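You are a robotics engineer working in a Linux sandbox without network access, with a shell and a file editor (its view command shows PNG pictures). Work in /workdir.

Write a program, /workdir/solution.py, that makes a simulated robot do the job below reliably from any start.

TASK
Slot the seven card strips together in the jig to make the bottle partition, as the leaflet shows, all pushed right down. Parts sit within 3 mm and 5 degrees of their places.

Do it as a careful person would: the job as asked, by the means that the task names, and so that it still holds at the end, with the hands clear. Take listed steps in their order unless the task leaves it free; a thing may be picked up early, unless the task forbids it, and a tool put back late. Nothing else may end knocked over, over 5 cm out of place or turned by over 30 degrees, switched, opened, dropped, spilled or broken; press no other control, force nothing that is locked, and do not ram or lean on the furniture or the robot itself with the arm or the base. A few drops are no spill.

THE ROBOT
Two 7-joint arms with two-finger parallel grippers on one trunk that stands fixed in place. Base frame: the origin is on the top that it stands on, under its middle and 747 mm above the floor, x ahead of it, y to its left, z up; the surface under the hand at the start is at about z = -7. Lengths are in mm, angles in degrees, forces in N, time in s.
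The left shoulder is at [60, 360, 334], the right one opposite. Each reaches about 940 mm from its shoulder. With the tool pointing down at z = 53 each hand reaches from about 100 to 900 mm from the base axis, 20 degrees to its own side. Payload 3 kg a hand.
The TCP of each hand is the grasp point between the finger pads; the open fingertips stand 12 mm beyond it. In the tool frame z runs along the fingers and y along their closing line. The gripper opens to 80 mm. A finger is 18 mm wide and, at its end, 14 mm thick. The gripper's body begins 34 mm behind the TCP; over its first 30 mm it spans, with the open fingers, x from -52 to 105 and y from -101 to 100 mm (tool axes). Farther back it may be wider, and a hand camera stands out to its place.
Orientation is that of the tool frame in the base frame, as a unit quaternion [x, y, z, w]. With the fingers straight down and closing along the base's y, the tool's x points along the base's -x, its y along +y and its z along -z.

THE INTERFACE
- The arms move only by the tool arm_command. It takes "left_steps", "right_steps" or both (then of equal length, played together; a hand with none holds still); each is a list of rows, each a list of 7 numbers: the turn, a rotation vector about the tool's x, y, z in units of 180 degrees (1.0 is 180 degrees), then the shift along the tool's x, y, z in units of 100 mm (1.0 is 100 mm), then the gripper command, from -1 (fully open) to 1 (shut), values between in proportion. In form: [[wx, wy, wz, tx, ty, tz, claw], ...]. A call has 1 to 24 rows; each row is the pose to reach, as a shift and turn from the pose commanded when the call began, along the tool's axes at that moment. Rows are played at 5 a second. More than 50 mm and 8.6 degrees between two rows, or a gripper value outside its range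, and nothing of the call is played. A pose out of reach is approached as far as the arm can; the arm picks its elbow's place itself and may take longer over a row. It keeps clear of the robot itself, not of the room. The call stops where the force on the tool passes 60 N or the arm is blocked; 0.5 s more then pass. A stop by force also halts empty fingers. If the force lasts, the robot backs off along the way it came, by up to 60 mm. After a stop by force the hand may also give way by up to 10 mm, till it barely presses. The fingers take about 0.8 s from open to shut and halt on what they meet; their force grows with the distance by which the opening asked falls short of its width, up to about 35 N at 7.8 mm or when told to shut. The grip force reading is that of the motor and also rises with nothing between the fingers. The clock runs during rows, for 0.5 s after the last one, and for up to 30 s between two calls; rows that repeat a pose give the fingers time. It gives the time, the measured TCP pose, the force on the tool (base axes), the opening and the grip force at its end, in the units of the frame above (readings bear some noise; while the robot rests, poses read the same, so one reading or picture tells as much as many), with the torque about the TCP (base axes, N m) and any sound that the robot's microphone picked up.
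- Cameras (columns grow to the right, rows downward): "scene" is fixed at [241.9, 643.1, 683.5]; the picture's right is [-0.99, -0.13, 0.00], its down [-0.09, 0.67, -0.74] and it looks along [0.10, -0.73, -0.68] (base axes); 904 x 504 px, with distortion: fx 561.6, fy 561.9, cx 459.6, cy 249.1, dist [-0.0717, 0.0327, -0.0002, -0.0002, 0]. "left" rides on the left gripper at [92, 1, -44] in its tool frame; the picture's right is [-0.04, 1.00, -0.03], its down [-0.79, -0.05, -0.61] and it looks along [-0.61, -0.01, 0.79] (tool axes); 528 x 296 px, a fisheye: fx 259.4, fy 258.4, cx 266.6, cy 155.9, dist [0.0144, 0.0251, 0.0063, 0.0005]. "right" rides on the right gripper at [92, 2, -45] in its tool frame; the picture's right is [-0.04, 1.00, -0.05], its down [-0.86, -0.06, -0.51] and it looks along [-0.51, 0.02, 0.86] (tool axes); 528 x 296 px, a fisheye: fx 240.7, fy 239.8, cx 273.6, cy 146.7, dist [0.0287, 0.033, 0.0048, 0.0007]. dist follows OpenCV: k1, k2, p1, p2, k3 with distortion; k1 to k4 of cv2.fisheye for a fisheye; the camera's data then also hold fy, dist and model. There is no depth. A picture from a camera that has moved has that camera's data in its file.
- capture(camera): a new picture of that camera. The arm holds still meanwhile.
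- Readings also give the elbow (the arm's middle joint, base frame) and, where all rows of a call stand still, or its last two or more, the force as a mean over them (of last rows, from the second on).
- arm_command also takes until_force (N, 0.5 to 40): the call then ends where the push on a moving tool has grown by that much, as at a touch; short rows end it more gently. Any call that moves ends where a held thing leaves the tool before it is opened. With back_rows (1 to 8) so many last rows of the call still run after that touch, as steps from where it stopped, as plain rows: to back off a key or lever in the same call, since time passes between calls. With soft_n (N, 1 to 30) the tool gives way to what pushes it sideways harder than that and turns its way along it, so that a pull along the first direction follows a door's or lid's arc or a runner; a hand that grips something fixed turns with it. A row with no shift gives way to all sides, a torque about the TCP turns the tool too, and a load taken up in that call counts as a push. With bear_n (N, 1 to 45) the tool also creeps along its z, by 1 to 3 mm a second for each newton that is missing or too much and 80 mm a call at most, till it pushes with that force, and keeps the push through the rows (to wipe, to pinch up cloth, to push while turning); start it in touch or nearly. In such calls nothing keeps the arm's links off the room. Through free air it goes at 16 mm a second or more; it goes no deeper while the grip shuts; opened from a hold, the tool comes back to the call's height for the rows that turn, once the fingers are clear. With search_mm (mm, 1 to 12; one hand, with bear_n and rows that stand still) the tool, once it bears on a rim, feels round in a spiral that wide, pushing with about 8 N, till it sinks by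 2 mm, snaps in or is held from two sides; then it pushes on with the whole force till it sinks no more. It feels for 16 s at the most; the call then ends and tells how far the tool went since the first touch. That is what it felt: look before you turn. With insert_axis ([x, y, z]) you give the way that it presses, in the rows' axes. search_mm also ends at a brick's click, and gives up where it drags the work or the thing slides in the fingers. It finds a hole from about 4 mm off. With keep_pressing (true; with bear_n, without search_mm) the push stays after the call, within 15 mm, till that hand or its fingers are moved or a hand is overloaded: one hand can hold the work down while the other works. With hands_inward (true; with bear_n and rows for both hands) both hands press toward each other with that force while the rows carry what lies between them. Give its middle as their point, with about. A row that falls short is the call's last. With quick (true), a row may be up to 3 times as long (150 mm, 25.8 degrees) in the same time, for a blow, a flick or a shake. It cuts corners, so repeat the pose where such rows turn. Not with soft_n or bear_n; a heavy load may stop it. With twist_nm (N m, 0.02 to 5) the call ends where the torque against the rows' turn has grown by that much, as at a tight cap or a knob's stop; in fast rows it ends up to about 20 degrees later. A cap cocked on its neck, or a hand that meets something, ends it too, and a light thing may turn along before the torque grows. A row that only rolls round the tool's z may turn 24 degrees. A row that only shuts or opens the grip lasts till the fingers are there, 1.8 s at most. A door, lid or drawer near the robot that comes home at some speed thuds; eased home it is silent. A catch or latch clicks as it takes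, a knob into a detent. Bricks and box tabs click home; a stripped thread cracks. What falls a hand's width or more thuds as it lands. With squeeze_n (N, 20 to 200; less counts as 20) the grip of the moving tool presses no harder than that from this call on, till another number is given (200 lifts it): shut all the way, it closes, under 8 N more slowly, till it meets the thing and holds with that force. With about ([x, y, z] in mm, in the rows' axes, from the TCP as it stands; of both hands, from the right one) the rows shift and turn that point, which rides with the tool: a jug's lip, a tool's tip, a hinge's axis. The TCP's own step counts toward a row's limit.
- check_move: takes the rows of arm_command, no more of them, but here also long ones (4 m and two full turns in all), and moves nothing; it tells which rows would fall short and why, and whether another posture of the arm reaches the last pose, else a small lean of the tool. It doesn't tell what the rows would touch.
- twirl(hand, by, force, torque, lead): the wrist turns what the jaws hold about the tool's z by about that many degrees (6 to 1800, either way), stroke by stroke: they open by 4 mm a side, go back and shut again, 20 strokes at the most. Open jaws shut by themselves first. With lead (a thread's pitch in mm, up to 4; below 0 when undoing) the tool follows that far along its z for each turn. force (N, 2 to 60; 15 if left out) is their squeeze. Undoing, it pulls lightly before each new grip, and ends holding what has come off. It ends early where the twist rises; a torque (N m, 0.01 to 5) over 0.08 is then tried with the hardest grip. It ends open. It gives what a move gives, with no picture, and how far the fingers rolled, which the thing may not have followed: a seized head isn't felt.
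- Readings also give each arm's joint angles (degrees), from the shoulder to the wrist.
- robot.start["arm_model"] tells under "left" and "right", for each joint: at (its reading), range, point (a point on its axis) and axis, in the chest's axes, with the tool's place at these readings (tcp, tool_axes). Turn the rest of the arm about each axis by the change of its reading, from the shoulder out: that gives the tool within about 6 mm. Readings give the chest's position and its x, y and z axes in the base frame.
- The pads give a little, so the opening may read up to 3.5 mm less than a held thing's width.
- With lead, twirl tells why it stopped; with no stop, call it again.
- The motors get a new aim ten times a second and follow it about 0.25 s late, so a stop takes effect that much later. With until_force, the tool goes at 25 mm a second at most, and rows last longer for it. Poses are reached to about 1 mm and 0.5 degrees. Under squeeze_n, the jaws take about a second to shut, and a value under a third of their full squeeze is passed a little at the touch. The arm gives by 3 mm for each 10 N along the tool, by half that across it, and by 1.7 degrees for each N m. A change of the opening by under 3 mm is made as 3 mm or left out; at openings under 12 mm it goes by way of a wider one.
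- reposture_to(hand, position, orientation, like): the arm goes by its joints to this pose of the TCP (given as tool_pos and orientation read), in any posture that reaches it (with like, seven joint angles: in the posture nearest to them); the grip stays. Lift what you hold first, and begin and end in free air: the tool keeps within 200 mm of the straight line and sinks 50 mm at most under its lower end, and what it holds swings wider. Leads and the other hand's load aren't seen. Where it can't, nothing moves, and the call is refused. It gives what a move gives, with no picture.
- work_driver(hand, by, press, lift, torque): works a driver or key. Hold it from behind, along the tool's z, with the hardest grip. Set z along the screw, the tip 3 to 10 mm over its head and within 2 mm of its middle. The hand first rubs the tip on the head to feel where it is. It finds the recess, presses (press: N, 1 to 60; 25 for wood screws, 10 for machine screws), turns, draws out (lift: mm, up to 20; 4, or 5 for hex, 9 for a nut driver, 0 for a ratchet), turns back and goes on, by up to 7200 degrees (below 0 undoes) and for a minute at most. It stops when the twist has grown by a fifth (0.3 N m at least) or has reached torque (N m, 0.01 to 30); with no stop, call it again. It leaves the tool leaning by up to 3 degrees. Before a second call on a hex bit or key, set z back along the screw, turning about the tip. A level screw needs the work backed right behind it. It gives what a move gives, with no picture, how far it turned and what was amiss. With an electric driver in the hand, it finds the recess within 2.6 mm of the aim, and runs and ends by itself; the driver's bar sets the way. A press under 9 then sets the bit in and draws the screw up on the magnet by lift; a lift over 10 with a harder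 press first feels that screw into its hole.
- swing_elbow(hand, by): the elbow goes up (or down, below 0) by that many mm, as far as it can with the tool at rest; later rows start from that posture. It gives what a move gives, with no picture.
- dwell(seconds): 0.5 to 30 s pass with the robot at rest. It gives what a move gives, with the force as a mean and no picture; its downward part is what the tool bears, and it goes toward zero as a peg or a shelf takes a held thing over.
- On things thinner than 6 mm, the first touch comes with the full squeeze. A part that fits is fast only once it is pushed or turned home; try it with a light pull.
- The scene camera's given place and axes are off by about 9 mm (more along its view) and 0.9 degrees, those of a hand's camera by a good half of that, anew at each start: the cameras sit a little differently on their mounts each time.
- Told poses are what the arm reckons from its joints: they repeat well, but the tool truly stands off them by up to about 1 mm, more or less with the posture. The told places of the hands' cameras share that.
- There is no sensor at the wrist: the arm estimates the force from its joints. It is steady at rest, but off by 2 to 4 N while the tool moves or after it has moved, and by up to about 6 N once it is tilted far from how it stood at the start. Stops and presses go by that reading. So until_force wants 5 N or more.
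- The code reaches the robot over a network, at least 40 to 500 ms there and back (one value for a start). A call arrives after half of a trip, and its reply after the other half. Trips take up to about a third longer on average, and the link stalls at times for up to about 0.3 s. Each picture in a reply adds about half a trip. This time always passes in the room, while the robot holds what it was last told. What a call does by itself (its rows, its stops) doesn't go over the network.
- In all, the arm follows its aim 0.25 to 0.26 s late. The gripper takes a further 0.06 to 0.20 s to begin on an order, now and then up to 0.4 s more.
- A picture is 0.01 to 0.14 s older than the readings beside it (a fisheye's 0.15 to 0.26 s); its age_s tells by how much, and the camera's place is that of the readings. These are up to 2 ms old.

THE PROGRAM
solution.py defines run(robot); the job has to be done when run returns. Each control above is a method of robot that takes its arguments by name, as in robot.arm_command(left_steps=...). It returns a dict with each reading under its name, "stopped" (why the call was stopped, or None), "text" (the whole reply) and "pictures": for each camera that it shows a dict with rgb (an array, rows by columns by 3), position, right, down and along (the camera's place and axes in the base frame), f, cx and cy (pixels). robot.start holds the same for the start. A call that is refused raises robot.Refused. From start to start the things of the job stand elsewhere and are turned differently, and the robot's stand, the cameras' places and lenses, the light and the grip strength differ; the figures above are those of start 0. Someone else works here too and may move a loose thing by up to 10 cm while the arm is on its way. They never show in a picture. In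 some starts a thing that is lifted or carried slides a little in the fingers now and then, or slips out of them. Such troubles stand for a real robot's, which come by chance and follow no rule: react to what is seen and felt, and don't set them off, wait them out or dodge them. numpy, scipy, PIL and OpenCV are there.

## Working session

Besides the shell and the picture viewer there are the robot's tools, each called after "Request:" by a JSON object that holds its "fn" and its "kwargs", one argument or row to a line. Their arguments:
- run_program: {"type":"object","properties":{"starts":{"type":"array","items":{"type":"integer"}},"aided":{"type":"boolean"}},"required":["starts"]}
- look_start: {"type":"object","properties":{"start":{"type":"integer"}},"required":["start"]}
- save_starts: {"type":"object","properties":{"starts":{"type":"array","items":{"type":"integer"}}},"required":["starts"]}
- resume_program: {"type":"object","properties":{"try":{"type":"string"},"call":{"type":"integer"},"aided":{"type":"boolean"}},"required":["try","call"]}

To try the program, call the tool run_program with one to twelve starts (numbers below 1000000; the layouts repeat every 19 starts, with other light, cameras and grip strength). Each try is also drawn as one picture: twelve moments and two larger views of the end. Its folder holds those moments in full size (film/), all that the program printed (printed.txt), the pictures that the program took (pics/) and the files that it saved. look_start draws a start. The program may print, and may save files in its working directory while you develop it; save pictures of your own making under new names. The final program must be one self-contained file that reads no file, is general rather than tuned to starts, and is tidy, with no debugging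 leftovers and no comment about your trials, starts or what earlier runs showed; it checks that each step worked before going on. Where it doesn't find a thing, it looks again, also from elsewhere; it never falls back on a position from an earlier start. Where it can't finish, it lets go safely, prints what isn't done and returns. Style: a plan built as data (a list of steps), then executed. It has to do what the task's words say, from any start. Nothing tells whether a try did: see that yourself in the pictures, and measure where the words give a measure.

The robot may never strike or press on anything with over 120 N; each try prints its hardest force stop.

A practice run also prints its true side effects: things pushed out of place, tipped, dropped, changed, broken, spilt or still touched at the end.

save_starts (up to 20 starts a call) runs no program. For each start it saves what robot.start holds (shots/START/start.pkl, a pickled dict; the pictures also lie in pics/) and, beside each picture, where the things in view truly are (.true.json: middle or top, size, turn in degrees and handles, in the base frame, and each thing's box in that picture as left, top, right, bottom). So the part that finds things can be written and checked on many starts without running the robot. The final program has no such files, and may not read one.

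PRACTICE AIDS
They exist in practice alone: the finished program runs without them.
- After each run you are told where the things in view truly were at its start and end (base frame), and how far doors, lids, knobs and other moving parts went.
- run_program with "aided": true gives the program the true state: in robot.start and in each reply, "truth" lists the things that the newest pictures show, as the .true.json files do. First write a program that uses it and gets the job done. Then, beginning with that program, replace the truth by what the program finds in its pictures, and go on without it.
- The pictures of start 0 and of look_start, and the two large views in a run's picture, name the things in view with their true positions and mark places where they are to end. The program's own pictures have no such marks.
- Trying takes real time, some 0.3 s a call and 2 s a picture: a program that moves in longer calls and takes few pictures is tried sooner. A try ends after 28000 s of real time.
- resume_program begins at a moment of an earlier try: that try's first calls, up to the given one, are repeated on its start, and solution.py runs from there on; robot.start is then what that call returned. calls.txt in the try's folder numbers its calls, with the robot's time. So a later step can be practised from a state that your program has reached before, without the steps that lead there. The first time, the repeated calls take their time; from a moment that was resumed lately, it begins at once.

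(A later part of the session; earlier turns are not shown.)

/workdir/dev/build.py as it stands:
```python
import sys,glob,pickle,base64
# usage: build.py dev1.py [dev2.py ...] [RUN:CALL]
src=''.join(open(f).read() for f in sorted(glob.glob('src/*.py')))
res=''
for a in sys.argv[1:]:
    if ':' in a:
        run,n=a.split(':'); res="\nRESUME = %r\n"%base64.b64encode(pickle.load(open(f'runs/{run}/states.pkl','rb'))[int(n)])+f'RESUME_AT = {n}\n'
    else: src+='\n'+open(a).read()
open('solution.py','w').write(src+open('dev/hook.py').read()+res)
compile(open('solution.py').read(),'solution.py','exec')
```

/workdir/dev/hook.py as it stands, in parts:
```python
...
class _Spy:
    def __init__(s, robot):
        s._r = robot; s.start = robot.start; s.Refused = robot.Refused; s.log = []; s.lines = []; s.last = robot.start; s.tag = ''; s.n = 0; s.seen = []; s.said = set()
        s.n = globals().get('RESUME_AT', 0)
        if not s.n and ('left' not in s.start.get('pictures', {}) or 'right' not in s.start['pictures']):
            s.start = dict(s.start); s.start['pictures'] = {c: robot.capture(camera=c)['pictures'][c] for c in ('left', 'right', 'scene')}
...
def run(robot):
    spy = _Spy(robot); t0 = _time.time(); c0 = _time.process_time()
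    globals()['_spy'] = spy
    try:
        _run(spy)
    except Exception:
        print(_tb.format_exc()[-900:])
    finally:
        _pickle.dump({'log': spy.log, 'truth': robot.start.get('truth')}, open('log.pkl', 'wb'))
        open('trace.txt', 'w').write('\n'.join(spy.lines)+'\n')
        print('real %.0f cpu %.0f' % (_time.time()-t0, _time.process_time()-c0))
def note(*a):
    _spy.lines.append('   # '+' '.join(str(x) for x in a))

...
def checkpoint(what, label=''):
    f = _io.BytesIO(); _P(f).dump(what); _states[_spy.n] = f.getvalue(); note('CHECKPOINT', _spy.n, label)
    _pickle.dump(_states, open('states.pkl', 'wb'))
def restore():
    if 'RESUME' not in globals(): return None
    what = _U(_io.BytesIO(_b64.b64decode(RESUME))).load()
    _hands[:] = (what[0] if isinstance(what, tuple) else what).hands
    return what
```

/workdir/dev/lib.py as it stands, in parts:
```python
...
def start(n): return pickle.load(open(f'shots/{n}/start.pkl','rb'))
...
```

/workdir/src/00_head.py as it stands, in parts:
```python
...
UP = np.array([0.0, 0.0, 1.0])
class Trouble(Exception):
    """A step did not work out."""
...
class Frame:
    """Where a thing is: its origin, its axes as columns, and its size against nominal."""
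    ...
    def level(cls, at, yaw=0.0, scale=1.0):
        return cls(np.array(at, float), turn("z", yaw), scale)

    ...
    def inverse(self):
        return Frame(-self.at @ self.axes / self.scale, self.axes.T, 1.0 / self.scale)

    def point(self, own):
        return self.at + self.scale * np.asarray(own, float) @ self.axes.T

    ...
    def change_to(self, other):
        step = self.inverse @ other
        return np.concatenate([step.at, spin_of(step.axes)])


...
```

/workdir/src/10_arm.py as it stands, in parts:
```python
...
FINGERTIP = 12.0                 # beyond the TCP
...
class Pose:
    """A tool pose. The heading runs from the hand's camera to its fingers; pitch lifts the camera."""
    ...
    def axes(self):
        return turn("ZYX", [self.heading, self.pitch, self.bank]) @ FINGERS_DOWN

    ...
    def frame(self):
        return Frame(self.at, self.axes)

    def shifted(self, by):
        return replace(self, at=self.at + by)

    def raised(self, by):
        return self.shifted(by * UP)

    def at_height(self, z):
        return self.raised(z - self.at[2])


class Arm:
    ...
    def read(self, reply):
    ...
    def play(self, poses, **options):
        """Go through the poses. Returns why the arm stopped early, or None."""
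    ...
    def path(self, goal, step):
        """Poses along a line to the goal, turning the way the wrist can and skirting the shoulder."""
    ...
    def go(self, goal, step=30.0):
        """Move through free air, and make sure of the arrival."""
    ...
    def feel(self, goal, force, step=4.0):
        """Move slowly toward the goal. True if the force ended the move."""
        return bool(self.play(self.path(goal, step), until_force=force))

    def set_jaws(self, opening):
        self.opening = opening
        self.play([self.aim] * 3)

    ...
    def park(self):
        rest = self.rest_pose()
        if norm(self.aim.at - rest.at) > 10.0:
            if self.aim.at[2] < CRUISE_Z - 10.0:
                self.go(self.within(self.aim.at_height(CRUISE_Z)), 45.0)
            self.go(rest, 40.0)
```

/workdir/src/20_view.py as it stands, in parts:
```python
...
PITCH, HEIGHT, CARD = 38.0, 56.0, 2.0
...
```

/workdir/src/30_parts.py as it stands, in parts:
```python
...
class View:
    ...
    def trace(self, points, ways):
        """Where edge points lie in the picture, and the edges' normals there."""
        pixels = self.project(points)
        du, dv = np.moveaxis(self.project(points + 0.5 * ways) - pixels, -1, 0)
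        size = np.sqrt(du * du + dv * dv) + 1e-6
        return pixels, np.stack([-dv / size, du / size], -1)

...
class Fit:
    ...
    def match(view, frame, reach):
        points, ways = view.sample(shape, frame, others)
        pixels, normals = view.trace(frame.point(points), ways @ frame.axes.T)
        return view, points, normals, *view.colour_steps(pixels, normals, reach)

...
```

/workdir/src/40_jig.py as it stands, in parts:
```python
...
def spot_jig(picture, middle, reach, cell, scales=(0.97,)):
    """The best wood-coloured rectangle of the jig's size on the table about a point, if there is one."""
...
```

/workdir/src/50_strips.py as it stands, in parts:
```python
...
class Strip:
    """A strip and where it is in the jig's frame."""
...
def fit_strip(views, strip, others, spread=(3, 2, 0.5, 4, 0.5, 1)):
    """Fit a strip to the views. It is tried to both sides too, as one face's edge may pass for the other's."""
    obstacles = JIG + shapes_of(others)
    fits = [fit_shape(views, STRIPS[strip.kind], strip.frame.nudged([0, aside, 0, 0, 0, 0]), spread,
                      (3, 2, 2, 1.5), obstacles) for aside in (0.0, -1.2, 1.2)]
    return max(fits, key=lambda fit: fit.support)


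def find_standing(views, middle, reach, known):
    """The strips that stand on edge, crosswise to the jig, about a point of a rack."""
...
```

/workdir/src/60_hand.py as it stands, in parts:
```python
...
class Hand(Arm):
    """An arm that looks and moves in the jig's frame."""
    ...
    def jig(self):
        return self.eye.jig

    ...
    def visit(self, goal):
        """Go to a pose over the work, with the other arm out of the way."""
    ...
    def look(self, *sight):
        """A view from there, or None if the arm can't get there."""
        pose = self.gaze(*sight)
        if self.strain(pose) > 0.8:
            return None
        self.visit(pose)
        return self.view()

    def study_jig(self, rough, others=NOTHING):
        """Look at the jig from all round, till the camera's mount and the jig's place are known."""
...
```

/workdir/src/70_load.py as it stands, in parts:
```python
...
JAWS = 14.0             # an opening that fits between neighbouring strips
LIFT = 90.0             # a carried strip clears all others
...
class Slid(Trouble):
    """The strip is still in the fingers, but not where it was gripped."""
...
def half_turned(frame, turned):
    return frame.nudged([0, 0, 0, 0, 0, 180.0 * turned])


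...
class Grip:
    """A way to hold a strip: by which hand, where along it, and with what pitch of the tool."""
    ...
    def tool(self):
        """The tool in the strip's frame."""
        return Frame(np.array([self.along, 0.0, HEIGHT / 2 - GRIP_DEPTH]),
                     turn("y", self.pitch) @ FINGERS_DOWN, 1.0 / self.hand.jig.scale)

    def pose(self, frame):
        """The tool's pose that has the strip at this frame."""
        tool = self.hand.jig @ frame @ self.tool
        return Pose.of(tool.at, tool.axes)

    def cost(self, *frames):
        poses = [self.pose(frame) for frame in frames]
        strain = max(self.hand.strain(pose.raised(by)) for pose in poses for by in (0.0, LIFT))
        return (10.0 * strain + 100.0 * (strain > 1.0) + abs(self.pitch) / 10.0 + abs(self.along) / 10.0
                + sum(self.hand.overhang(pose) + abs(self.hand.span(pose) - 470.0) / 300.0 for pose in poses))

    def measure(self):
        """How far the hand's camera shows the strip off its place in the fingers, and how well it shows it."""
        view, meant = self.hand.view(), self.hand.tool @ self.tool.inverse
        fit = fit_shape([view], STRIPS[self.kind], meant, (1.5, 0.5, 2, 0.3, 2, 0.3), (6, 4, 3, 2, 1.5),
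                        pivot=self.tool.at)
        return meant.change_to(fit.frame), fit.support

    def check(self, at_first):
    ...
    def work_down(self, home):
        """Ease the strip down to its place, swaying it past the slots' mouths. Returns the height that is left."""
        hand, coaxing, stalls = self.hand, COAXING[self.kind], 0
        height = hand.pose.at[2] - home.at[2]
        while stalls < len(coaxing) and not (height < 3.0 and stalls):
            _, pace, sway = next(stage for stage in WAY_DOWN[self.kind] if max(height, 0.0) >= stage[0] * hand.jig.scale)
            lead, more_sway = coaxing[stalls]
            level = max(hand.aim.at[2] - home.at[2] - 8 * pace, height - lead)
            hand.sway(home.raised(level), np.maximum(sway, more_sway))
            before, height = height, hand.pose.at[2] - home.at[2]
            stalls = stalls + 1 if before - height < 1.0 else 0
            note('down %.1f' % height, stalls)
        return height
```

```bash
cd /workdir && python3 - <<'EOF'
s=open('src/70_load.py').read()
s=s.replace("while stalls < len(coaxing) and not (height < 3.0 and stalls):","while stalls < len(coaxing) and height > (3.0 if stalls else -2.0):")
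s=s.replace("before, height = height, hand.pose.at[2] - home.at[2]","before, height = height, min(height, hand.pose.at[2] - home.at[2])")
open('src/70_load.py','w').write(s)
EOF
cat > src/80_job.py <<'EOF'


# ---------------------------------------------------------------- the job

RACK_Y = 207.0
ENTRY = {"long": 25.0, "short": 57.0}        # the height over its place at which a strip first meets something
ALONG = {"long": (0.0, PITCH, -PITCH), "short": (PITCH / 2, -PITCH / 2)}      # grips that stay clear of the slots


class Job:
    def __init__(self, robot):
        self.robot = robot
        self.hands = left, right = Hand(robot, "left"), Hand(robot, "right")
        left.partner, right.partner = right, left
        self.loose, self.seated = [], []

    def survey(self):
        rough = spot_jig(self.robot.start["pictures"]["scene"], np.array([350.0, 0.0, 5.0]), 700.0, 6.0)
        for hand in self.hands:
            hand.park()
        for hand in self.hands:
            self.robot.tag = 'jig'
            hand.study_jig(rough)
            self.robot.tag = 'rack'
            self.survey_rack(hand)

    def survey_rack(self, hand):
        self.loose = [strip for strip in self.loose if strip.frame.at[1] * hand.sign < 0.0]
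        views = [hand.look([0.0, RACK_Y * hand.sign, 50.0], 0, 8, 190, aside * hand.sign) for aside in (-125, 125)]
        self.loose += find_standing([view for view in views if view], (0.0, RACK_Y * hand.sign), (60, 80), self.seated)
        note('found', [(s.kind, s.frame.at) for s in self.loose])

    def choose(self, wanted):
        """The easiest way to bring a strip to its place: the strip, the grip, and its frames at both ends."""
        options = [(strip, Grip(hand, strip.kind, along, pitch), turned, half_turned(wanted.frame, laid_turned))
                   for strip in self.loose if strip.kind == wanted.kind
                   for hand, along, pitch, turned, laid_turned in itertools.product(
                       self.hands, ALONG[strip.kind], (0.0, 10.0, 20.0, -8.0), (False, True), (False, True))]
        return min(options, key=lambda o: o[1].cost(half_turned(o[0].frame, o[2]), o[3]) + o[2] + (o[1].along < 0))

    def fit(self, wanted):
        for _ in range(6):
            strip, grip, turned, place = self.choose(wanted)
            hand = grip.hand
            note('plan', strip.kind, strip.frame.at, hand.side, grip.along, grip.pitch, turned, round(place.yaw))
            hand.opening = JAWS
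            self.robot.tag = 'strip'
            views = [hand.look(strip.frame.at + 25.0 * UP, 0, 12, 165, aside * hand.sign) for aside in (-95, 95)]
            self.loose.remove(strip)
            fit = fit_strip([view for view in views if view], strip, self.loose + self.seated)
            note('refit', strip.frame.change_to(fit.frame), round(fit.support, 2))
            source = grip.pose(half_turned(fit.frame, turned))
            way_up = fit.frame.axes[:, 2] @ hand.jig.axes.T
            hand.visit(source.shifted(65.0 * way_up))
            hand.go(source.shifted(28.0 * way_up))
            hand.feel(source, 10.0)
            hand.set_jaws(0.0)
            grip = replace(grip, along=half_turned(fit.frame, turned).inverse.point(hand.tool.at)[0])
            self.robot.tag = f'gripped {grip.kind} {grip.along:.2f} {grip.pitch}'
            at_first, home = grip.measure(), grip.pose(place)
            self.robot.tag = f'over {grip.kind} {grip.along:.2f} {grip.pitch}'
            try:
                hand.go(source.shifted(20.0 * way_up), 5.0)
                hand.go(source.shifted(20.0 * way_up).raised(LIFT - 20.0), 15.0)
                grip.check(at_first)
                hand.visit(home.raised(LIFT))
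                grip.check(at_first)
                if hand.feel(home.raised(ENTRY[strip.kind] + 4.0), 8.0):
                    raise Slid("met something")
                grip.check(at_first)
            except Slid as trouble:
                print(trouble, end='; ')
                hand.go(hand.aim.at_height(home.at[2] + LIFT), 15.0)
                hand.visit(source.shifted(20.0 * way_up).raised(LIFT - 20.0))
                hand.feel(source.shifted(20.0 * way_up), 8.0) or hand.feel(source, 8.0)
                hand.set_jaws(JAWS)
                self.loose.append(strip)
                continue
            except Trouble as trouble:
                print(str(trouble)[:70], end='; ')
                self.survey_rack(self.hands[int(strip.frame.at[1] < 0)])
                continue
            checkpoint((self, grip, home), 'entry')
            height = grip.work_down(home)
            print(strip.kind[0], hand.side[0], 'h%.1f' % height, end='; ')
            hand.play([home.raised(height + 0.5)] * 2)
            hand.set_jaws(JAWS)
            hand.go(home.raised(max(height, 0.0) + 60.0), 15.0)
            self.seated.append(wanted)
            self.robot.tag = 'placed'; hand.look(30.0 * UP, 0, 20, 175, 70 * hand.sign)
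            if wanted.kind == 'short':
                checkpoint((self, grip, wanted), 'press')
                self.press(hand, wanted)
            return
        raise Trouble("gave up")

    def press(self, hand, wanted):
        for x in (-PITCH, PITCH):
            at = hand.jig.point(wanted.frame.point([x, 0.0, HEIGHT / 2])) + FINGERTIP * UP
            flush = min((Pose(at, hand.jig.yaw + hand.sign * heading) for heading in (-45, 45, -135)), key=hand.strain)
            if x < 0: hand.visit(flush.raised(50.0))
            else: hand.go(flush.at_height(hand.aim.at[2]))
            hand.feel(flush.raised(-2.0), 8.0, 2.5)
            heights = [hand.pose.at[2] - flush.at[2]]
            while len(heights) < 2 or heights[-2] - heights[-1] > 1.5:
                hand.play(hand.path(flush.raised(heights[-1] - 9.0), 2.0))
                heights.append(hand.pose.at[2] - flush.at[2])
            print('p', np.round(heights, 1), end='; ')
            hand.go(flush.raised(heights[0] + 12.0), 10.0)


def run(robot):
    job = restore()
    if not job:
        job = Job(robot)
        job.survey()
    PLACES = [Strip("long", Frame.level([x, 0.0, HEIGHT / 2], 90.0)) for x in (PITCH, 0.0, -PITCH)] + [Strip("short", Frame.level([0.0, y * PITCH, HEIGHT / 2])) for y in (0.5, -0.5, 1.5, -1.5)]
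    for wanted in PLACES[len(job.seated):]:
        checkpoint(job, len(job.seated))
        job.fit(wanted)
    robot.tag = 'final'; h = min(job.hands, key=lambda h: h.aim.at[2])
    for aside in (70, -70): h.look(30.0 * UP, 0, 20, 175, aside)
    for h in job.hands: h.park()
EOF
cat >> dev/hook.py <<'EOF'
def _score():
    h = [h for h in _hands if h.eye]
    if not h: return
    T = [t for t in _spy._r.capture(camera='scene').get('truth') or [] if 'strip' in t['name']]
    J = Frame.level(h[0].jig.at, h[0].jig.yaw)
    if T: print('\nEND', ' '.join('%s%d,%d,%d/%d' % (t['name'][0], *J.inverse.point(t['centre']).round(), t['tilt']) for t in T))
EOF
sed -i "s/^        print('real %.0f/        _score(); print('real %.0f/" dev/hook.py; python3 dev/build.py
```

```text
(no output)
```

Request:
{"fn": "run_program", "kwargs": {
  "starts": [0,2,3,4],
  "aided": true
}}

```text
start 0: the program ran to its end; ended at 603 s after 403 calls; force stops 0; side effects: none; picture: runs/026_start0/film.png
truly, at the start (base frame, mm): long strip middle [367.0, 263.0, 29.0], turned -14.0 degrees; long strip middle [359.0, 230.0, 29.0], turned -14.0 degrees; long strip middle [351.0, 197.0, 29.0], turned -14.0 degrees; short strip middle [274.0, -114.0, 29.0], turned -14.0 degrees; short strip middle [266.0, -147.0, 29.0], turned -14.0 degrees; short strip middle [258.0, -179.0, 29.0], turned -14.0 degrees; short strip middle [250.0, -212.0, 29.0], turned -14.0 degrees; leaflet middle [516.0, 14.0, 118.0], turned -107.0 degrees; spine cloth roll middle [293.0, -301.0, 6.0], turned -115.0 degrees; green swatch middle [473.0, 347.0, 12.0], turned -104.0 degrees; spine cloth roll middle [673.0, 253.0, 6.0], turned -106.0 degrees; blue swatch middle [481.0, 424.0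, 12.0], turned -104.0 degrees; cut board pile middle [454.0, -457.0, 10.0], turned -16.0 degrees; purple swatch middle [300.0, 384.0, 12.0], turned -115.0 degrees; orange swatch middle [516.0, 502.0, 12.0], turned -106.0 degrees
truly, at the end (base frame, mm): long strip middle [275.0, 45.0, 33.0], turned 76.0 degrees; long strip middle [311.0, 36.0, 33.0], turned 76.0 degrees; long strip middle [348.0, 27.0, 33.0], turned 76.0 degrees; short strip middle [307.0, 17.0, 33.0], turned -14.0 degrees; short strip middle [316.0, 54.0, 33.0], turned -14.0 degrees; short strip middle [325.0, 91.0, 33.0], turned -14.0 degrees; short strip middle [298.0, -20.0, 33.0], turned -14.0 degrees; cut board pile middle [454.0, -457.0, 10.0], turned -16.0 degrees; orange swatch middle [516.0, 502.0, 12.0], turned -106.0 degrees; blue swatch middle [481.0, 424.0, 12.0], turned -104.0 degrees; purple swatch middle [300.0, 384.0, 12.0], turned -115.0 degrees; green swatch middle [473.0, 347.0, 12.0], turned -104.0 degrees; leaflet middle [718.0, 534.0, 118.0], turned -102.0 degrees
l r h-0.0; l r h0.6; l r h-0.5; s l h1.2; p [2.1 0.4 0.3]; p [0.5 0.2]; s l h0.7; p [0.5 0.1]; p [0.7 0.4]; s l h0.6; p [2.5 0.5 0.5]; p [0.6 0.4]; s l h0.4; p [0.4 0.2]; p [0.6 0.4]; 
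END l-37,0,28/2 l0,0,28/0 l39,0,28/0 s1,-20,28/0 s1,19,28/0 s1,57,28/0 s1,-58,28/0
real 706 cpu 12

start 2: the program ran to its end; ended at 681 s after 460 calls; force stops 0; side effects: none; picture: runs/026_start2/film.png
truly, at the start (base frame, mm): 
truly, at the end (base frame, mm): long strip middle [310.0, 106.0, 30.0], turned 95.0 degrees; long strip middle [346.0, 109.0, 30.0], turned 95.0 degrees; long strip middle [381.0, 112.0, 30.0], turned 95.0 degrees; short strip middle [344.0, 127.0, 31.0], turned -175.0 degrees; short strip middle [347.0, 91.0, 31.0], turned 5.0 degrees; short strip middle [341.0, 163.0, 31.0], turned -175.0 degrees; short strip middle [351.0, 55.0, 30.0], turned 5.0 degrees; orange swatch middle [371.0, 607.0, 11.0], turned -84.0 degrees; blue swatch middle [379.0, 531.0, 11.0], turned -85.0 degrees; leaflet middle [567.0, 710.0, 117.0], turned -83.0 degrees; green swatch middle [388.0, 452.0, 11.0], turned -85.0 degrees; purple swatch middle [233.0, 442.0, 11.0], turned -85.0 degrees
a long strip slid in the fingers; l r h0.0; the right arm was stopped in row 6 (right hand): the held thing left t; l r h0.8; l r h0.7; s r h0.3; p [ 0.2 -0. ]; p [0.2 0.1]; s r h0.3; p [ 0.2 -0.1]; p [ 0.1 -0.1]; s r h0.4; p [ 0.1 -0.1]; p [ 0.1 -0. ]; s l h-0.2; p [0.7 0.3]; p [0.8 0.5]; 
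END l-35,0,27/2 l1,-1,27/0 l36,-1,27/2 s1,17,28/1 s1,-19,28/0 s1,53,28/1 s1,-55,27/0
real 788 cpu 13

start 3: the program ran to its end; ended at 860 s after 465 calls; force stops 0; side effects: none; picture: runs/026_start3/film.png
truly, at the start (base frame, mm): long strip middle [375.0, 314.0, 34.0], turned -3.0 degrees; long strip middle [373.0, 280.0, 34.0], turned -3.0 degrees; long strip middle [371.0, 246.0, 34.0], turned -3.0 degrees; short strip middle [355.0, -74.0, 34.0], turned -3.0 degrees; short strip middle [354.0, -108.0, 34.0], turned -3.0 degrees; short strip middle [352.0, -141.0, 34.0], turned -3.0 degrees; short strip middle [350.0, -175.0, 34.0], turned -3.0 degrees; leaflet middle [645.0, 66.0, 134.0], turned -93.0 degrees; green swatch middle [465.0, 407.0, 17.0], turned -85.0 degrees; purple swatch middle [299.0, 425.0, 17.0], turned -93.0 degrees; spine cloth roll middle [593.0, 350.0, 11.0], turned -103.0 degrees; blue swatch middle [456.0, 493.0, 17.0], turned -93.0 degrees; cut board pile middle [606.0, -298.0, 15.0], turned 118.0 degrees; cream swatch middle [269.0, 501.0, 17.0], turned -91.0 degrees; orange swatch middle [460.0, 565.0, 17.0], turned -93.0 degrees; red swatch middle [294.0, 584.0, 17.0], turned -103.0 degrees
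truly, at the end (base frame, mm): long strip middle [326.0, 82.0, 38.0], turned 87.0 degrees; long strip middle [363.0, 80.0, 38.0], turned 87.0 degrees; long strip middle [401.0, 78.0, 38.0], turned 87.0 degrees; short strip middle [365.0, 98.0, 39.0], turned -3.0 degrees; short strip middle [363.0, 61.0, 40.0], turned -3.0 degrees; short strip middle [367.0, 136.0, 42.0], turned 177.0 degrees; short strip middle [361.0, 23.0, 40.0], turned -3.0 degrees; orange swatch middle [460.0, 565.0, 17.0], turned -93.0 degrees; blue swatch middle [456.0, 493.0, 17.0], turned -93.0 degrees; purple swatch middle [299.0, 425.0, 17.0], turned -93.0 degrees; leaflet middle [668.0, 643.0, 134.0], turned -91.0 degrees; green swatch middle [465.0, 407.0, 17.0], turned -85.0 degrees; spine cloth roll middle [458.0, -329.0, 11.0], turned -104.0 degrees
l r h1.5; l r h2.0; l r h1.9; s r h1.5; p [3.6 2.3]; p [1.1 0.7]; s l h2.1; p [5.1 1.  0.8]; p [3.7 1.3 1.2]; a short strip slid in the fingers; s r h2.1; p [0.9 0.1]; p [1.6 1.2]; s l h1.8; p [6.  3.4 2.5]; p [2.5 1.1]; 
END l-37,0,29/3 l0,0,29/1 l38,-1,29/0 s1,18,30/1 s1,-19,31/1 s1,56,33/3 s1,-57,31/2
real 1065 cpu 12

start 4: the program ran to its end; ended at 373 s after 253 calls; force stops 0; side effects: none; picture: runs/026_start4/film.png
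truly, at the start (base frame, mm): long strip middle [339.0, 132.0, 31.0], turned 5.0 degrees; long strip middle [342.0, 100.0, 31.0], turned 5.0 degrees; long strip middle [345.0, 68.0, 31.0], turned 5.0 degrees; short strip middle [373.0, -255.0, 31.0], turned 5.0 degrees; short strip middle [376.0, -287.0, 31.0], turned 5.0 degrees; short strip middle [359.0, -321.0, 31.0], turned 5.0 degrees; short strip middle [382.0, -351.0, 31.0], turned 5.0 degrees; leaflet middle [617.0, -85.0, 131.0], turned -94.0 degrees; spine cloth roll middle [439.0, -422.0, 8.0], turned 99.0 degrees; spine cloth roll middle [619.0, 187.0, 8.0], turned -49.0 degrees; green swatch middle [404.0, 252.0, 16.0], turned -84.0 degrees; cut board pile middle [675.0, -444.0, 55.0], turned 12.0 degrees; blue swatch middle [395.0, 323.0, 16.0], turned -85.0 degrees; purple swatch middle [206.0, 220.0, 16.0], turned -83.0 degrees
truly, at the end (base frame, mm): long strip middle [325.0, -63.0, 24.0], turned 96.0 degrees; long strip middle [395.0, -95.0, 35.0], turned 95.0 degrees; long strip middle [360.0, -98.0, 35.0], turned -85.0 degrees; short strip middle [373.0, -255.0, 31.0], turned 5.0 degrees; short strip middle [376.0, -287.0, 31.0], turned 5.0 degrees; short strip middle [359.0, -321.0, 31.0], turned 5.0 degrees; short strip middle [382.0, -351.0, 31.0], turned 5.0 degrees; leaflet middle [617.0, -85.0, 131.0], turned -94.0 degrees; purple swatch middle [206.0, 220.0, 16.0], turned -83.0 degrees; green swatch middle [404.0, 252.0, 16.0], turned -84.0 degrees; leaflet middle [587.0, 503.0, 131.0], turned -85.0 degrees; cream swatch middle [199.0, 294.0, 16.0], turned -71.0 degrees; blue swatch middle [395.0, 323.0, 16.0], turned -85.0 degrees; title cover middle [203.0, 557.0, 16.0],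 turned -85.0 degrees; orange swatch middle [389.0, 401.0, 16.0], turned -81.0 degrees; spine cloth roll middle [619.0, 187.0, 8.0], turned -49.0 degrees
a long strip slid in the fingers; l r h0.8; l l h1.1; a long strip slid in the fingers; a long strip slid in the fingers; a long strip slid in the fingers; id(f"a {self.kind} strip slid in the fingers")
<run_path>.Slid: a long strip slid in the fingers

During handling of the above exception, another exception occurred:

Traceback (most recent call last):
  File "solution.py", line 991, in run
    _run(spy)
    ~~~~^^^^^
  File "solution.py", line 937, in run
    job.fit(wanted)
    ~~~~~~~^^^^^^^^
  File "solution.py", line 891, in fit
    hand.visit(source.shifted(20.0 * way_up).raised(LIFT - 20.0))
    ~~~~~~~~~~^^^^^^^^^^^^^^^^^^^^^^^^^^^^^^^^^^^^^^^^^^^^^^^^^^^
  File "solution.py", line 688, in visit
    self.go(goal.at_height(max(goal.at[2], floor)))
    ~~~~~~~^^^^^^^^^^^^^^^^^^^^^^^^^^^^^^^^^^^^^^^^
  File "solution.py", line 229, in go
    raise Trouble(f"the {self.side} arm was {stopped}")
<run_path>.Trouble: the right arm was stopped in row 5 (right hand): the held thing left the tool; the commanded pose is now the measured one


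END l-31,39,16/90 l36,1,27/0 l1,1,27/3 s0,-157,23/0 s0,-189,23/0 s-20,-221,23/0 s1,-253,23/0
real 308 cpu 10
```

```bash
cd /workdir && cat > dev/slips.py <<'EOF'
import sys,re
for run in sys.argv[1:]:
    L=open(f'runs/{run}/trace.txt').read().split('\n'); prev=None; t0=0;z0=0; grips=0
    for l in L:
        m=re.match(r'(\d+) t(\d+) arm . \[(\S+) (\S+) (\S+)\].* g(\S+)( in\[(\S+) (\S+) (\S+)\] t(\d+))?',l)
        if not m: continue
        if 'held thing left' in l: print(run,m[1],'grip#',grips,'DROP dt',int(m[2])-t0,'at',m[3],m[4],m[5],' '.join(re.findall(r'NEW\S+ \S+ \S+ \S+ \S+',l))); prev=None; continue
        if m[7]:
            cur=[float(m[8]),float(m[9]),float(m[10]),int(m[11])]
            if prev is None: t0=int(m[2]); grips+=float(m[6])>1
            elif float(m[6])>.2 and (abs(cur[0]-prev[0])>2.2 or prev[2]-cur[2]>1.8 or abs(cur[3]-prev[3])>2): print(run,m[1],'grip#',grips,'slide dt',int(m[2])-t0,'at',m[3],m[4],m[5],'g',m[6],prev,cur)
            prev=cur
        else: prev=None
EOF
python3 dev/slips.py 026_start{0,2,3,4}; grep -h inhand runs/026_start*/trace.txt | cut -c12- | awk '{printf "%s |", $0; if (NR%2==0) print ""}' | tr -s ' ' | head -60
```

```text
026_start2 93 grip# 1 slide dt 3 at -0.3 167.4 59.9 g 1.4 [-0.3, 0.1, -17.8, 0] [0.0, -0.7, -25.6, 0]
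026_start2 153 grip# 3 DROP dt 4 at 0.3 200.5 129.8 
026_start4 91 grip# 1 slide dt 3 at -0.2 200.4 58.5 g 0.4 [-0.7, 0.4, -16.4, 0] [-0.2, 0.2, -32.6, 0]
026_start4 197 grip# 4 slide dt 3 at 0.0 232.1 59.1 g 0.8 [-0.8, -0.6, -15.8, 0] [-0.7, -0.3, -26.2, 0]
026_start4 252 grip# 6 DROP dt 13 at -24.7 72.4 131.6 NEWl[-31.5 38.7 15.9] y91 t90 NEWl[0.3 0.8 26.9] y90 t3
 [ 0.15 -0.09 -0.03 -0.05 0.12 -0.04] 0.9 0.94 | [-0.08 0.17 -0.09 0.12 0.36 0.02] 0.9 0.96 |
 [-0.29 -0.05 -0.11 0.02 0.29 -0.01] 0.9 0.97 | [ 0.07 0.05 -0.3 -0.08 0.22 -0.24] 0.92 0.96 |
 [-0.06 0.17 -0.38 0.09 0.42 -0.09] 0.92 0.96 | [-0.27 0.03 -0.25 0.11 0.23 -0.1 ] 0.92 0.96 |
 [ 0.08 -0.35 -0.7 -0.02 0.16 -0.04] 0.98 0.91 | [-0.12 0.27 -0.73 0.22 0.68 -0.03] 0.98 0.97 |
 [-0.7 0.03 -0.35 0.2 0.48 -0.03] 0.98 0.95 | [-0.35 -0.06 0.1 -0.09 0.18 -0.02] 0.89 0.93 |
 [-0.15 0.1 -0.23 -0.05 0.52 -0.02] 0.89 0.9 | [-0.12 -0.06 0.15 -0.09 0.13 -0.03] 0.89 0.8 |
 [-0.57 0.16 -0.73 -0.12 1.06 -0. ] 0.91 0.77 | [-0.23 -0.01 -0.18 -0.01 0.89 -0.05] 0.91 0.93 |
 [-0.17 0.01 -0.21 -0.05 0.45 -0.06] 0.91 0.89 | [-0.08 -0.3 0.26 -0.08 0.14 -0.03] 0.86 0.93 |
 [-1.12 -0.19 0.56 -0.11 0.75 -0.04] 0.86 0.85 | [-0.83 -0.19 0.4 -0.13 0.69 -0.03] 0.86 0.91 |
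 [-0.22 -0.08 -0.5 -0.06 0.37 -0.01] 0.92 0.89 | [-0.03 0.14 0.31 -0.12 -0.3 -0.07] 0.92 0.92 |
 [ 0.21 -0.02 0.72 -0.13 -0.57 -0.02] 0.92 0.92 | [ 0.56 -0.13 -6.11 0.26 0.62 0.06] 0.57 0.6 |
 [ 0.13 0.17 -0.21 -0.01 0.02 -0.04] 0.57 0.51 | [ 0.21 0.06 -0.26 0.14 -0.17 -0. ] 0.57 0.71 |
 [-0.09 0.19 -0.74 0.14 0.26 0.08] 0.57 0.72 | [-0.27 0.15 -0.06 0.28 -0.08 0.05] 0.55 0.53 |
 [-0.17 0.24 -0.12 0.38 0.1 -0.05] 0.55 0.69 | [-0.55 0.31 0.43 0.48 0. -0.1 ] 0.55 0.72 |
 [ 0.22 0.03 -0.18 0.16 -0.06 0.13] 0.51 0.46 | [-0.05 -0.01 -0.67 0.1 0.35 0.02] 0.51 0.71 |
 [-0.16 0.08 0.22 0.19 0.25 0.01] 0.51 0.7 | [ 0.17 0.53 -0.96 -0.16 0.02 -0.08] 0.78 0.74 |
 [-0.04 0.12 -0.3 -0.23 0. -0.14] 0.78 0.79 | [ 0.01 -0.03 -0.54 -0.15 0.01 -0.05] 0.78 0.77 |
 [ 0.2 -0.13 -0.85 -0.01 0.11 0.1 ] 0.78 0.7 | [ 0.06 0.03 -0.61 0.02 0.14 0.06] 0.78 0.69 |
 [ 0.37 0.19 -0.51 0.05 0.01 0.02] 0.78 0.63 | [-0.39 -0.03 -0.53 -0.12 0.04 -0.01] 0.78 0.68 |
 [-0.43 -0.04 0.01 -0.2 -0.07 -0.13] 0.78 0.78 | [-0.21 -0.12 0.28 -0.21 0.06 -0.09] 0.78 0.74 |
 [ 0.11 -0.09 -1.15 0.05 0.12 -0.02] 0.75 0.79 | [-0.21 0.04 -0.52 0.21 0.19 0.04] 0.75 0.79 |
 [-0.26 0.11 -0.13 0.18 0.12 0.07] 0.75 0.81 | [ 0.55 -0.41 -0.4 -0.25 -0.33 -0.07] 0.84 0.91 |
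 [ 1.21 -0.71 -0.51 -0.71 -0.68 -0.05] 0.84 0.93 | [ 1.12 -0.6 -0.44 -0.39 -0.7 -0.06] 0.84 0.95 |
 [ 1.1 -0.5 -0.82 -0.66 -0.12 -0.19] 0.85 0.87 | [ 0.8 -0.23 -0.3 -0.28 -0.47 -0.05] 0.85 0.93 |
 [ 0.35 -0.11 -0.65 -0.23 -0.1 -0.03] 0.85 0.93 | [ 0.69 0.21 -2.52 -0.02 0.35 -0.05] 0.9 0.9 |
 [ 0.22 0.13 -2.51 0.04 0.55 -0.06] 0.9 0.89 | [ 0.12 0.15 -2.19 0.14 0.56 0.01] 0.9 0.86 |
 [ 0.43 -0.19 -1.61 -0.15 0.05 -0.06] 0.91 0.91 | [ 0.72 -0.31 -1.09 -0.19 0.38 -0.06] 0.91 0.9 |
 [ 1.69 -0.71 -0.56 -0.81 -1.1 -0.03] 0.91 0.91 | [ 0.08 -0.06 -1.47 0.17 -0.31 -0.01] 0.95 0.9 |
 [ 0.08 -0.32 -1.11 0.11 -0.5 0.04] 0.95 0.92 | [ 0.01 -0.03 -0.85 0.11 -0.51 0.02] 0.95 0.97 |
 [ 0.26 0.14 -1.4 0.03 0.01 -0.06] 0.89 0.92 | [-0.74 0.69 -1.15 0.78 1.26 -0.17] 0.89 0.84 |
 [-0.66 0.76 -0.84 0.82 1.63 -0.11] 0.89 0.83 | [-0.18 0.46 -1.42 0.63 1.23 -0.09] 0.91 0.88 |
 [ 0.73 -0.05 -1.07 0.08 -0.05 -0.05] 0.91 0.96 | [ 1.18 -0.01 -1.03 0.01 -0.02 0.01] 0.91 0.94 |
 [ 0.41 -0.07 -1.25 0.02 -0.15 0.01] 0.94 0.91 | [ 0.19 0.3 -0.8 0.04 -0.17 0.01] 0.94 0.93 |
 [ 0.03 -0.19 -0.39 0.07 -0.25 0.01] 0.94 0.95 | [-0.55 0.44 -1.23 0.47 0.56 -0.05] 0.68 0.52 |
 [-0.59 0.25 -2.2 0.51 0.68 0.04] 0.68 0.46 | [ 0.38 0. -0.19 0.02 0.09 -0.02] 0.71 0.74 |
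 [ 0.15 -0.06 -0.4 0.04 0.21 -0.15] 0.71 0.54 | [ 0.44 -0.03 -0.64 0.09 0.23 -0.11] 0.71 0.56 |
 [ 0.38 0.14 0.02 0.06 -0.16 0.03] 0.71 0.74 | [ 0.3 0.4 -0.09 -0.01 0.01 -0.11] 0.71 0.59 |
 [ 0.25 0.44 -0.05 -0. -0.09 -0.18] 0.71 0.71 | [ 0.02 0.21 -0.42 0.8 0.02 0.14] 0.73 0.44 |
 [ 0.05 0.25 -0.23 -0.07 -0.06 0.04] 0.73 0.77 | [-0.13 0.12 -0.23 0.11 0.23 -0.02] 0.73 0.47 |
 [-0.4 0.47 -0.25 0.1 -0.07 0.03] 0.73 0.75 | [ 0.01 -0.35 -0.55 0.17 0.03 -0. ] 0.73 0.47 |
```

```bash
cd /workdir && tail -62 runs/026_start4/trace.txt | grep -v capture | cut -c1-150 | sed 's/ arm / /'
```

```text
   # inhand [ 0.02  0.21 -0.42  0.8   0.02  0.14] 0.73 0.44
201 t300 r [-0.1 232.4 133.0] h-0.0 p-0.1 b-0.1 F[1.1 -1.7 0.0] g0.8 in[-0.6 -0.7 -26.1] t0   
202 t301 r [0.2 232.6 129.3] h-0.0 p-0.1 b-0.1 F[1.4 0.6 0.3] g0.8 in[-0.8 0.2 -26.4] t0   
203 t305 r [-0.3 232.2 58.9] h-0.0 p-0.1 b-0.1 F[0.8 -0.3 0.4] g0.8 in[-0.4 -0.5 -26.0] t0 until=8.0  
204 t307 r [0.4 232.0 48.7] h-0.0 p-0.1 b-0.1 F[-0.4 -1.2 1.2] g0.8 in[-0.1 -0.3 -25.8] t0 until=8.0 STOP  the force on the tool changed by as muc
205 t309 r [0.4 232.0 48.6] h-0.0 p-0.1 b-0.1 F[-0.4 -1.3 0.3] g14.0   
   # plan long [  0.28 244.63  24.96] right 0.0 0.0 False 90
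206 t310 r [-0.5 231.7 105.2] h-0.0 p-0.1 b-0.1 F[0.5 -0.2 -0.3] g14.0   
207 t312 r [26.5 327.3 125.6] h0.1 p26.3 b0.0 F[0.3 -0.9 1.0] g14.0   
208 t313 r [26.9 326.5 126.0] h0.1 p26.1 b0.1 F[0.0 -1.8 1.6] g14.0   
210 t315 r [26.3 137.0 125.5] h0.1 p26.1 b0.1 F[0.7 -0.4 -0.4] g14.0   
211 t316 r [26.2 137.3 125.4] h0.1 p26.1 b0.1 F[0.8 -0.5 -0.4] g14.0   
   # refit [ 0.13 -0.35 -0.68  0.09 -0.14 -0.12] 0.74
213 t318 r [0.1 232.4 104.8] h-0.3 p-0.3 b-0.0 F[1.2 -0.9 -0.2] g14.0   
214 t319 r [0.9 231.7 67.2] h-0.3 p-0.3 b-0.0 F[0.6 -0.3 0.6] g14.0   
215 t321 r [0.3 232.3 39.0] h-0.3 p-0.3 b-0.0 F[0.6 0.3 -0.5] g14.0 until=10.0  
216 t323 r [0.4 231.9 39.0] h-0.1 p-0.3 b0.1 F[0.6 0.4 0.5] g2.0 in[-1.1 -0.1 -16.1] t0   
217 t324 r [0.4 231.9 39.0] h-0.1 p-0.3 b0.1 F[0.5 0.3 0.7] g2.0 in[-1.1 -0.1 -16.1] t0   
219 t326 r [0.7 231.4 58.9] h-0.3 p-0.3 b0.1 F[0.3 -0.4 1.1] g2.0 in[-0.4 0.3 -16.0] t0   
220 t328 r [0.0 232.2 129.5] h-0.1 p-0.3 b-0.5 F[2.1 -0.9 -0.6] g2.0 in[-0.7 -0.4 -16.6] t1   
221 t328 r [-0.1 232.2 129.4] h-0.1 p-0.3 b-0.5 F[2.0 -1.0 -0.6] g2.0 in[-0.6 -0.4 -16.5] t0   
   # inhand [ 0.05  0.25 -0.23 -0.07 -0.06  0.04] 0.73 0.77
223 t332 r [-35.7 0.1 132.5] h90.0 p0.2 b0.1 F[1.4 -0.2 -0.6] g2.0 in[-1.2 0.3 -15.6] t1   
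224 t333 r [-35.6 0.3 132.5] h90.0 p0.2 b0.1 F[1.5 -0.3 -0.6] g2.0 in[-0.4 0.2 -15.6] t1   
   # inhand [-0.13  0.12 -0.23  0.11  0.23 -0.02] 0.73 0.47
226 t334 r [-35.6 0.3 132.5] h90.0 p0.2 b0.1 F[1.4 -0.4 -0.6] g2.0 in[-0.4 0.2 -16.6] t1   
227 t338 r [0.5 232.3 129.9] h0.2 p-0.2 b-0.0 F[1.3 -0.9 0.0] g2.0 in[-0.2 -0.6 -16.0] t0   
228 t342 r [0.6 232.3 59.6] h0.2 p-0.2 b-0.0 F[0.5 0.2 -0.6] g2.0 in[-0.3 -0.6 -16.7] t0 until=8.0  
229 t344 r [0.6 232.2 39.7] h-0.3 p-0.2 b-0.0 F[1.2 -0.4 -1.1] g2.0 in[-0.3 -0.5 -16.8] t0 until=8.0  
230 t346 r [0.6 232.2 39.6] h-0.4 p-0.2 b-0.0 F[1.2 -0.7 -1.1] g14.0   
   # plan long [  0.28 244.63  24.96] right 0.0 0.0 False 90
231 t347 r [0.3 231.7 105.0] h-0.4 p-0.2 b-0.0 F[1.4 -1.0 -0.7] g14.0   
232 t349 r [26.3 326.6 125.8] h0.1 p26.0 b-0.0 F[1.8 -0.7 -1.4] g14.0   
233 t350 r [26.5 326.5 125.9] h0.1 p25.9 b-0.0 F[1.7 -0.8 -1.5] g14.0   
235 t352 r [27.3 137.6 126.0] h-0.0 p25.9 b0.1 F[0.3 0.1 0.3] g14.0   
236 t353 r [27.3 137.5 125.9] h0.1 p25.9 b-0.0 F[0.3 -0.1 0.3] g14.0   
   # refit [ 0.22  0.02 -0.5   0.11 -0.07 -0.37] 0.73
238 t355 r [-0.3 232.1 104.8] h-0.4 p0.0 b0.0 F[1.9 -1.4 -0.2] g14.0   
239 t356 r [1.0 232.1 67.1] h-0.4 p0.0 b0.0 F[0.9 0.3 0.5] g14.0   
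240 t358 r [0.4 232.3 39.5] h-0.4 p0.0 b0.0 F[1.3 -0.0 0.1] g14.0 until=10.0  
241 t360 r [0.4 232.3 39.4] h-0.4 p-0.2 b-0.4 F[0.6 0.1 0.9] g2.0 in[0.0 0.4 -16.5] t0   
242 t361 r [0.4 232.3 39.4] h-0.4 p-0.2 b-0.4 F[0.5 0.1 0.8] g2.0 in[0.0 0.4 -16.5] t0   
244 t363 r [0.6 232.0 59.5] h-0.4 p-0.2 b-0.4 F[0.4 0.7 -0.8] g2.0 in[-0.3 -0.3 -16.6] t0   
245 t365 r [0.2 231.7 129.4] h-0.4 p0.0 b0.0 F[0.9 1.0 0.3] g2.0 in[-0.9 0.1 -16.5] t0   
246 t366 r [0.2 231.8 129.3] h-0.4 p0.0 b0.0 F[0.7 0.6 0.1] g2.0 in[-0.9 -0.0 -16.4] t0   
   # inhand [-0.4   0.47 -0.25  0.1  -0.07  0.03] 0.73 0.75
248 t369 r [-36.7 -0.1 132.8] h90.0 p-0.1 b-0.1 F[0.5 0.9 0.0] g2.0 in[0.1 0.2 -16.9] t0   
249 t370 r [-36.8 -0.1 132.7] h90.1 p0.0 b-0.2 F[0.1 0.5 0.3] g2.0 in[0.1 0.1 -16.8] t0   
   # inhand [ 0.01 -0.35 -0.55  0.17  0.03 -0.  ] 0.73 0.47
251 t371 r [-36.7 0.0 132.8] h90.1 p0.0 b-0.2 F[0.3 0.6 0.0] g2.0 in[0.0 0.2 -16.9] t0   
252 t373 r [-24.7 72.4 131.6] h61.8 p-0.2 b-0.3 F[0.1 -0.8 -0.1] g0.0 NEWl[-31.5 38.7 15.9] y91 t90 NEWl[0.3 0.8 26.9] y90 t3  STOP  the held thin
```

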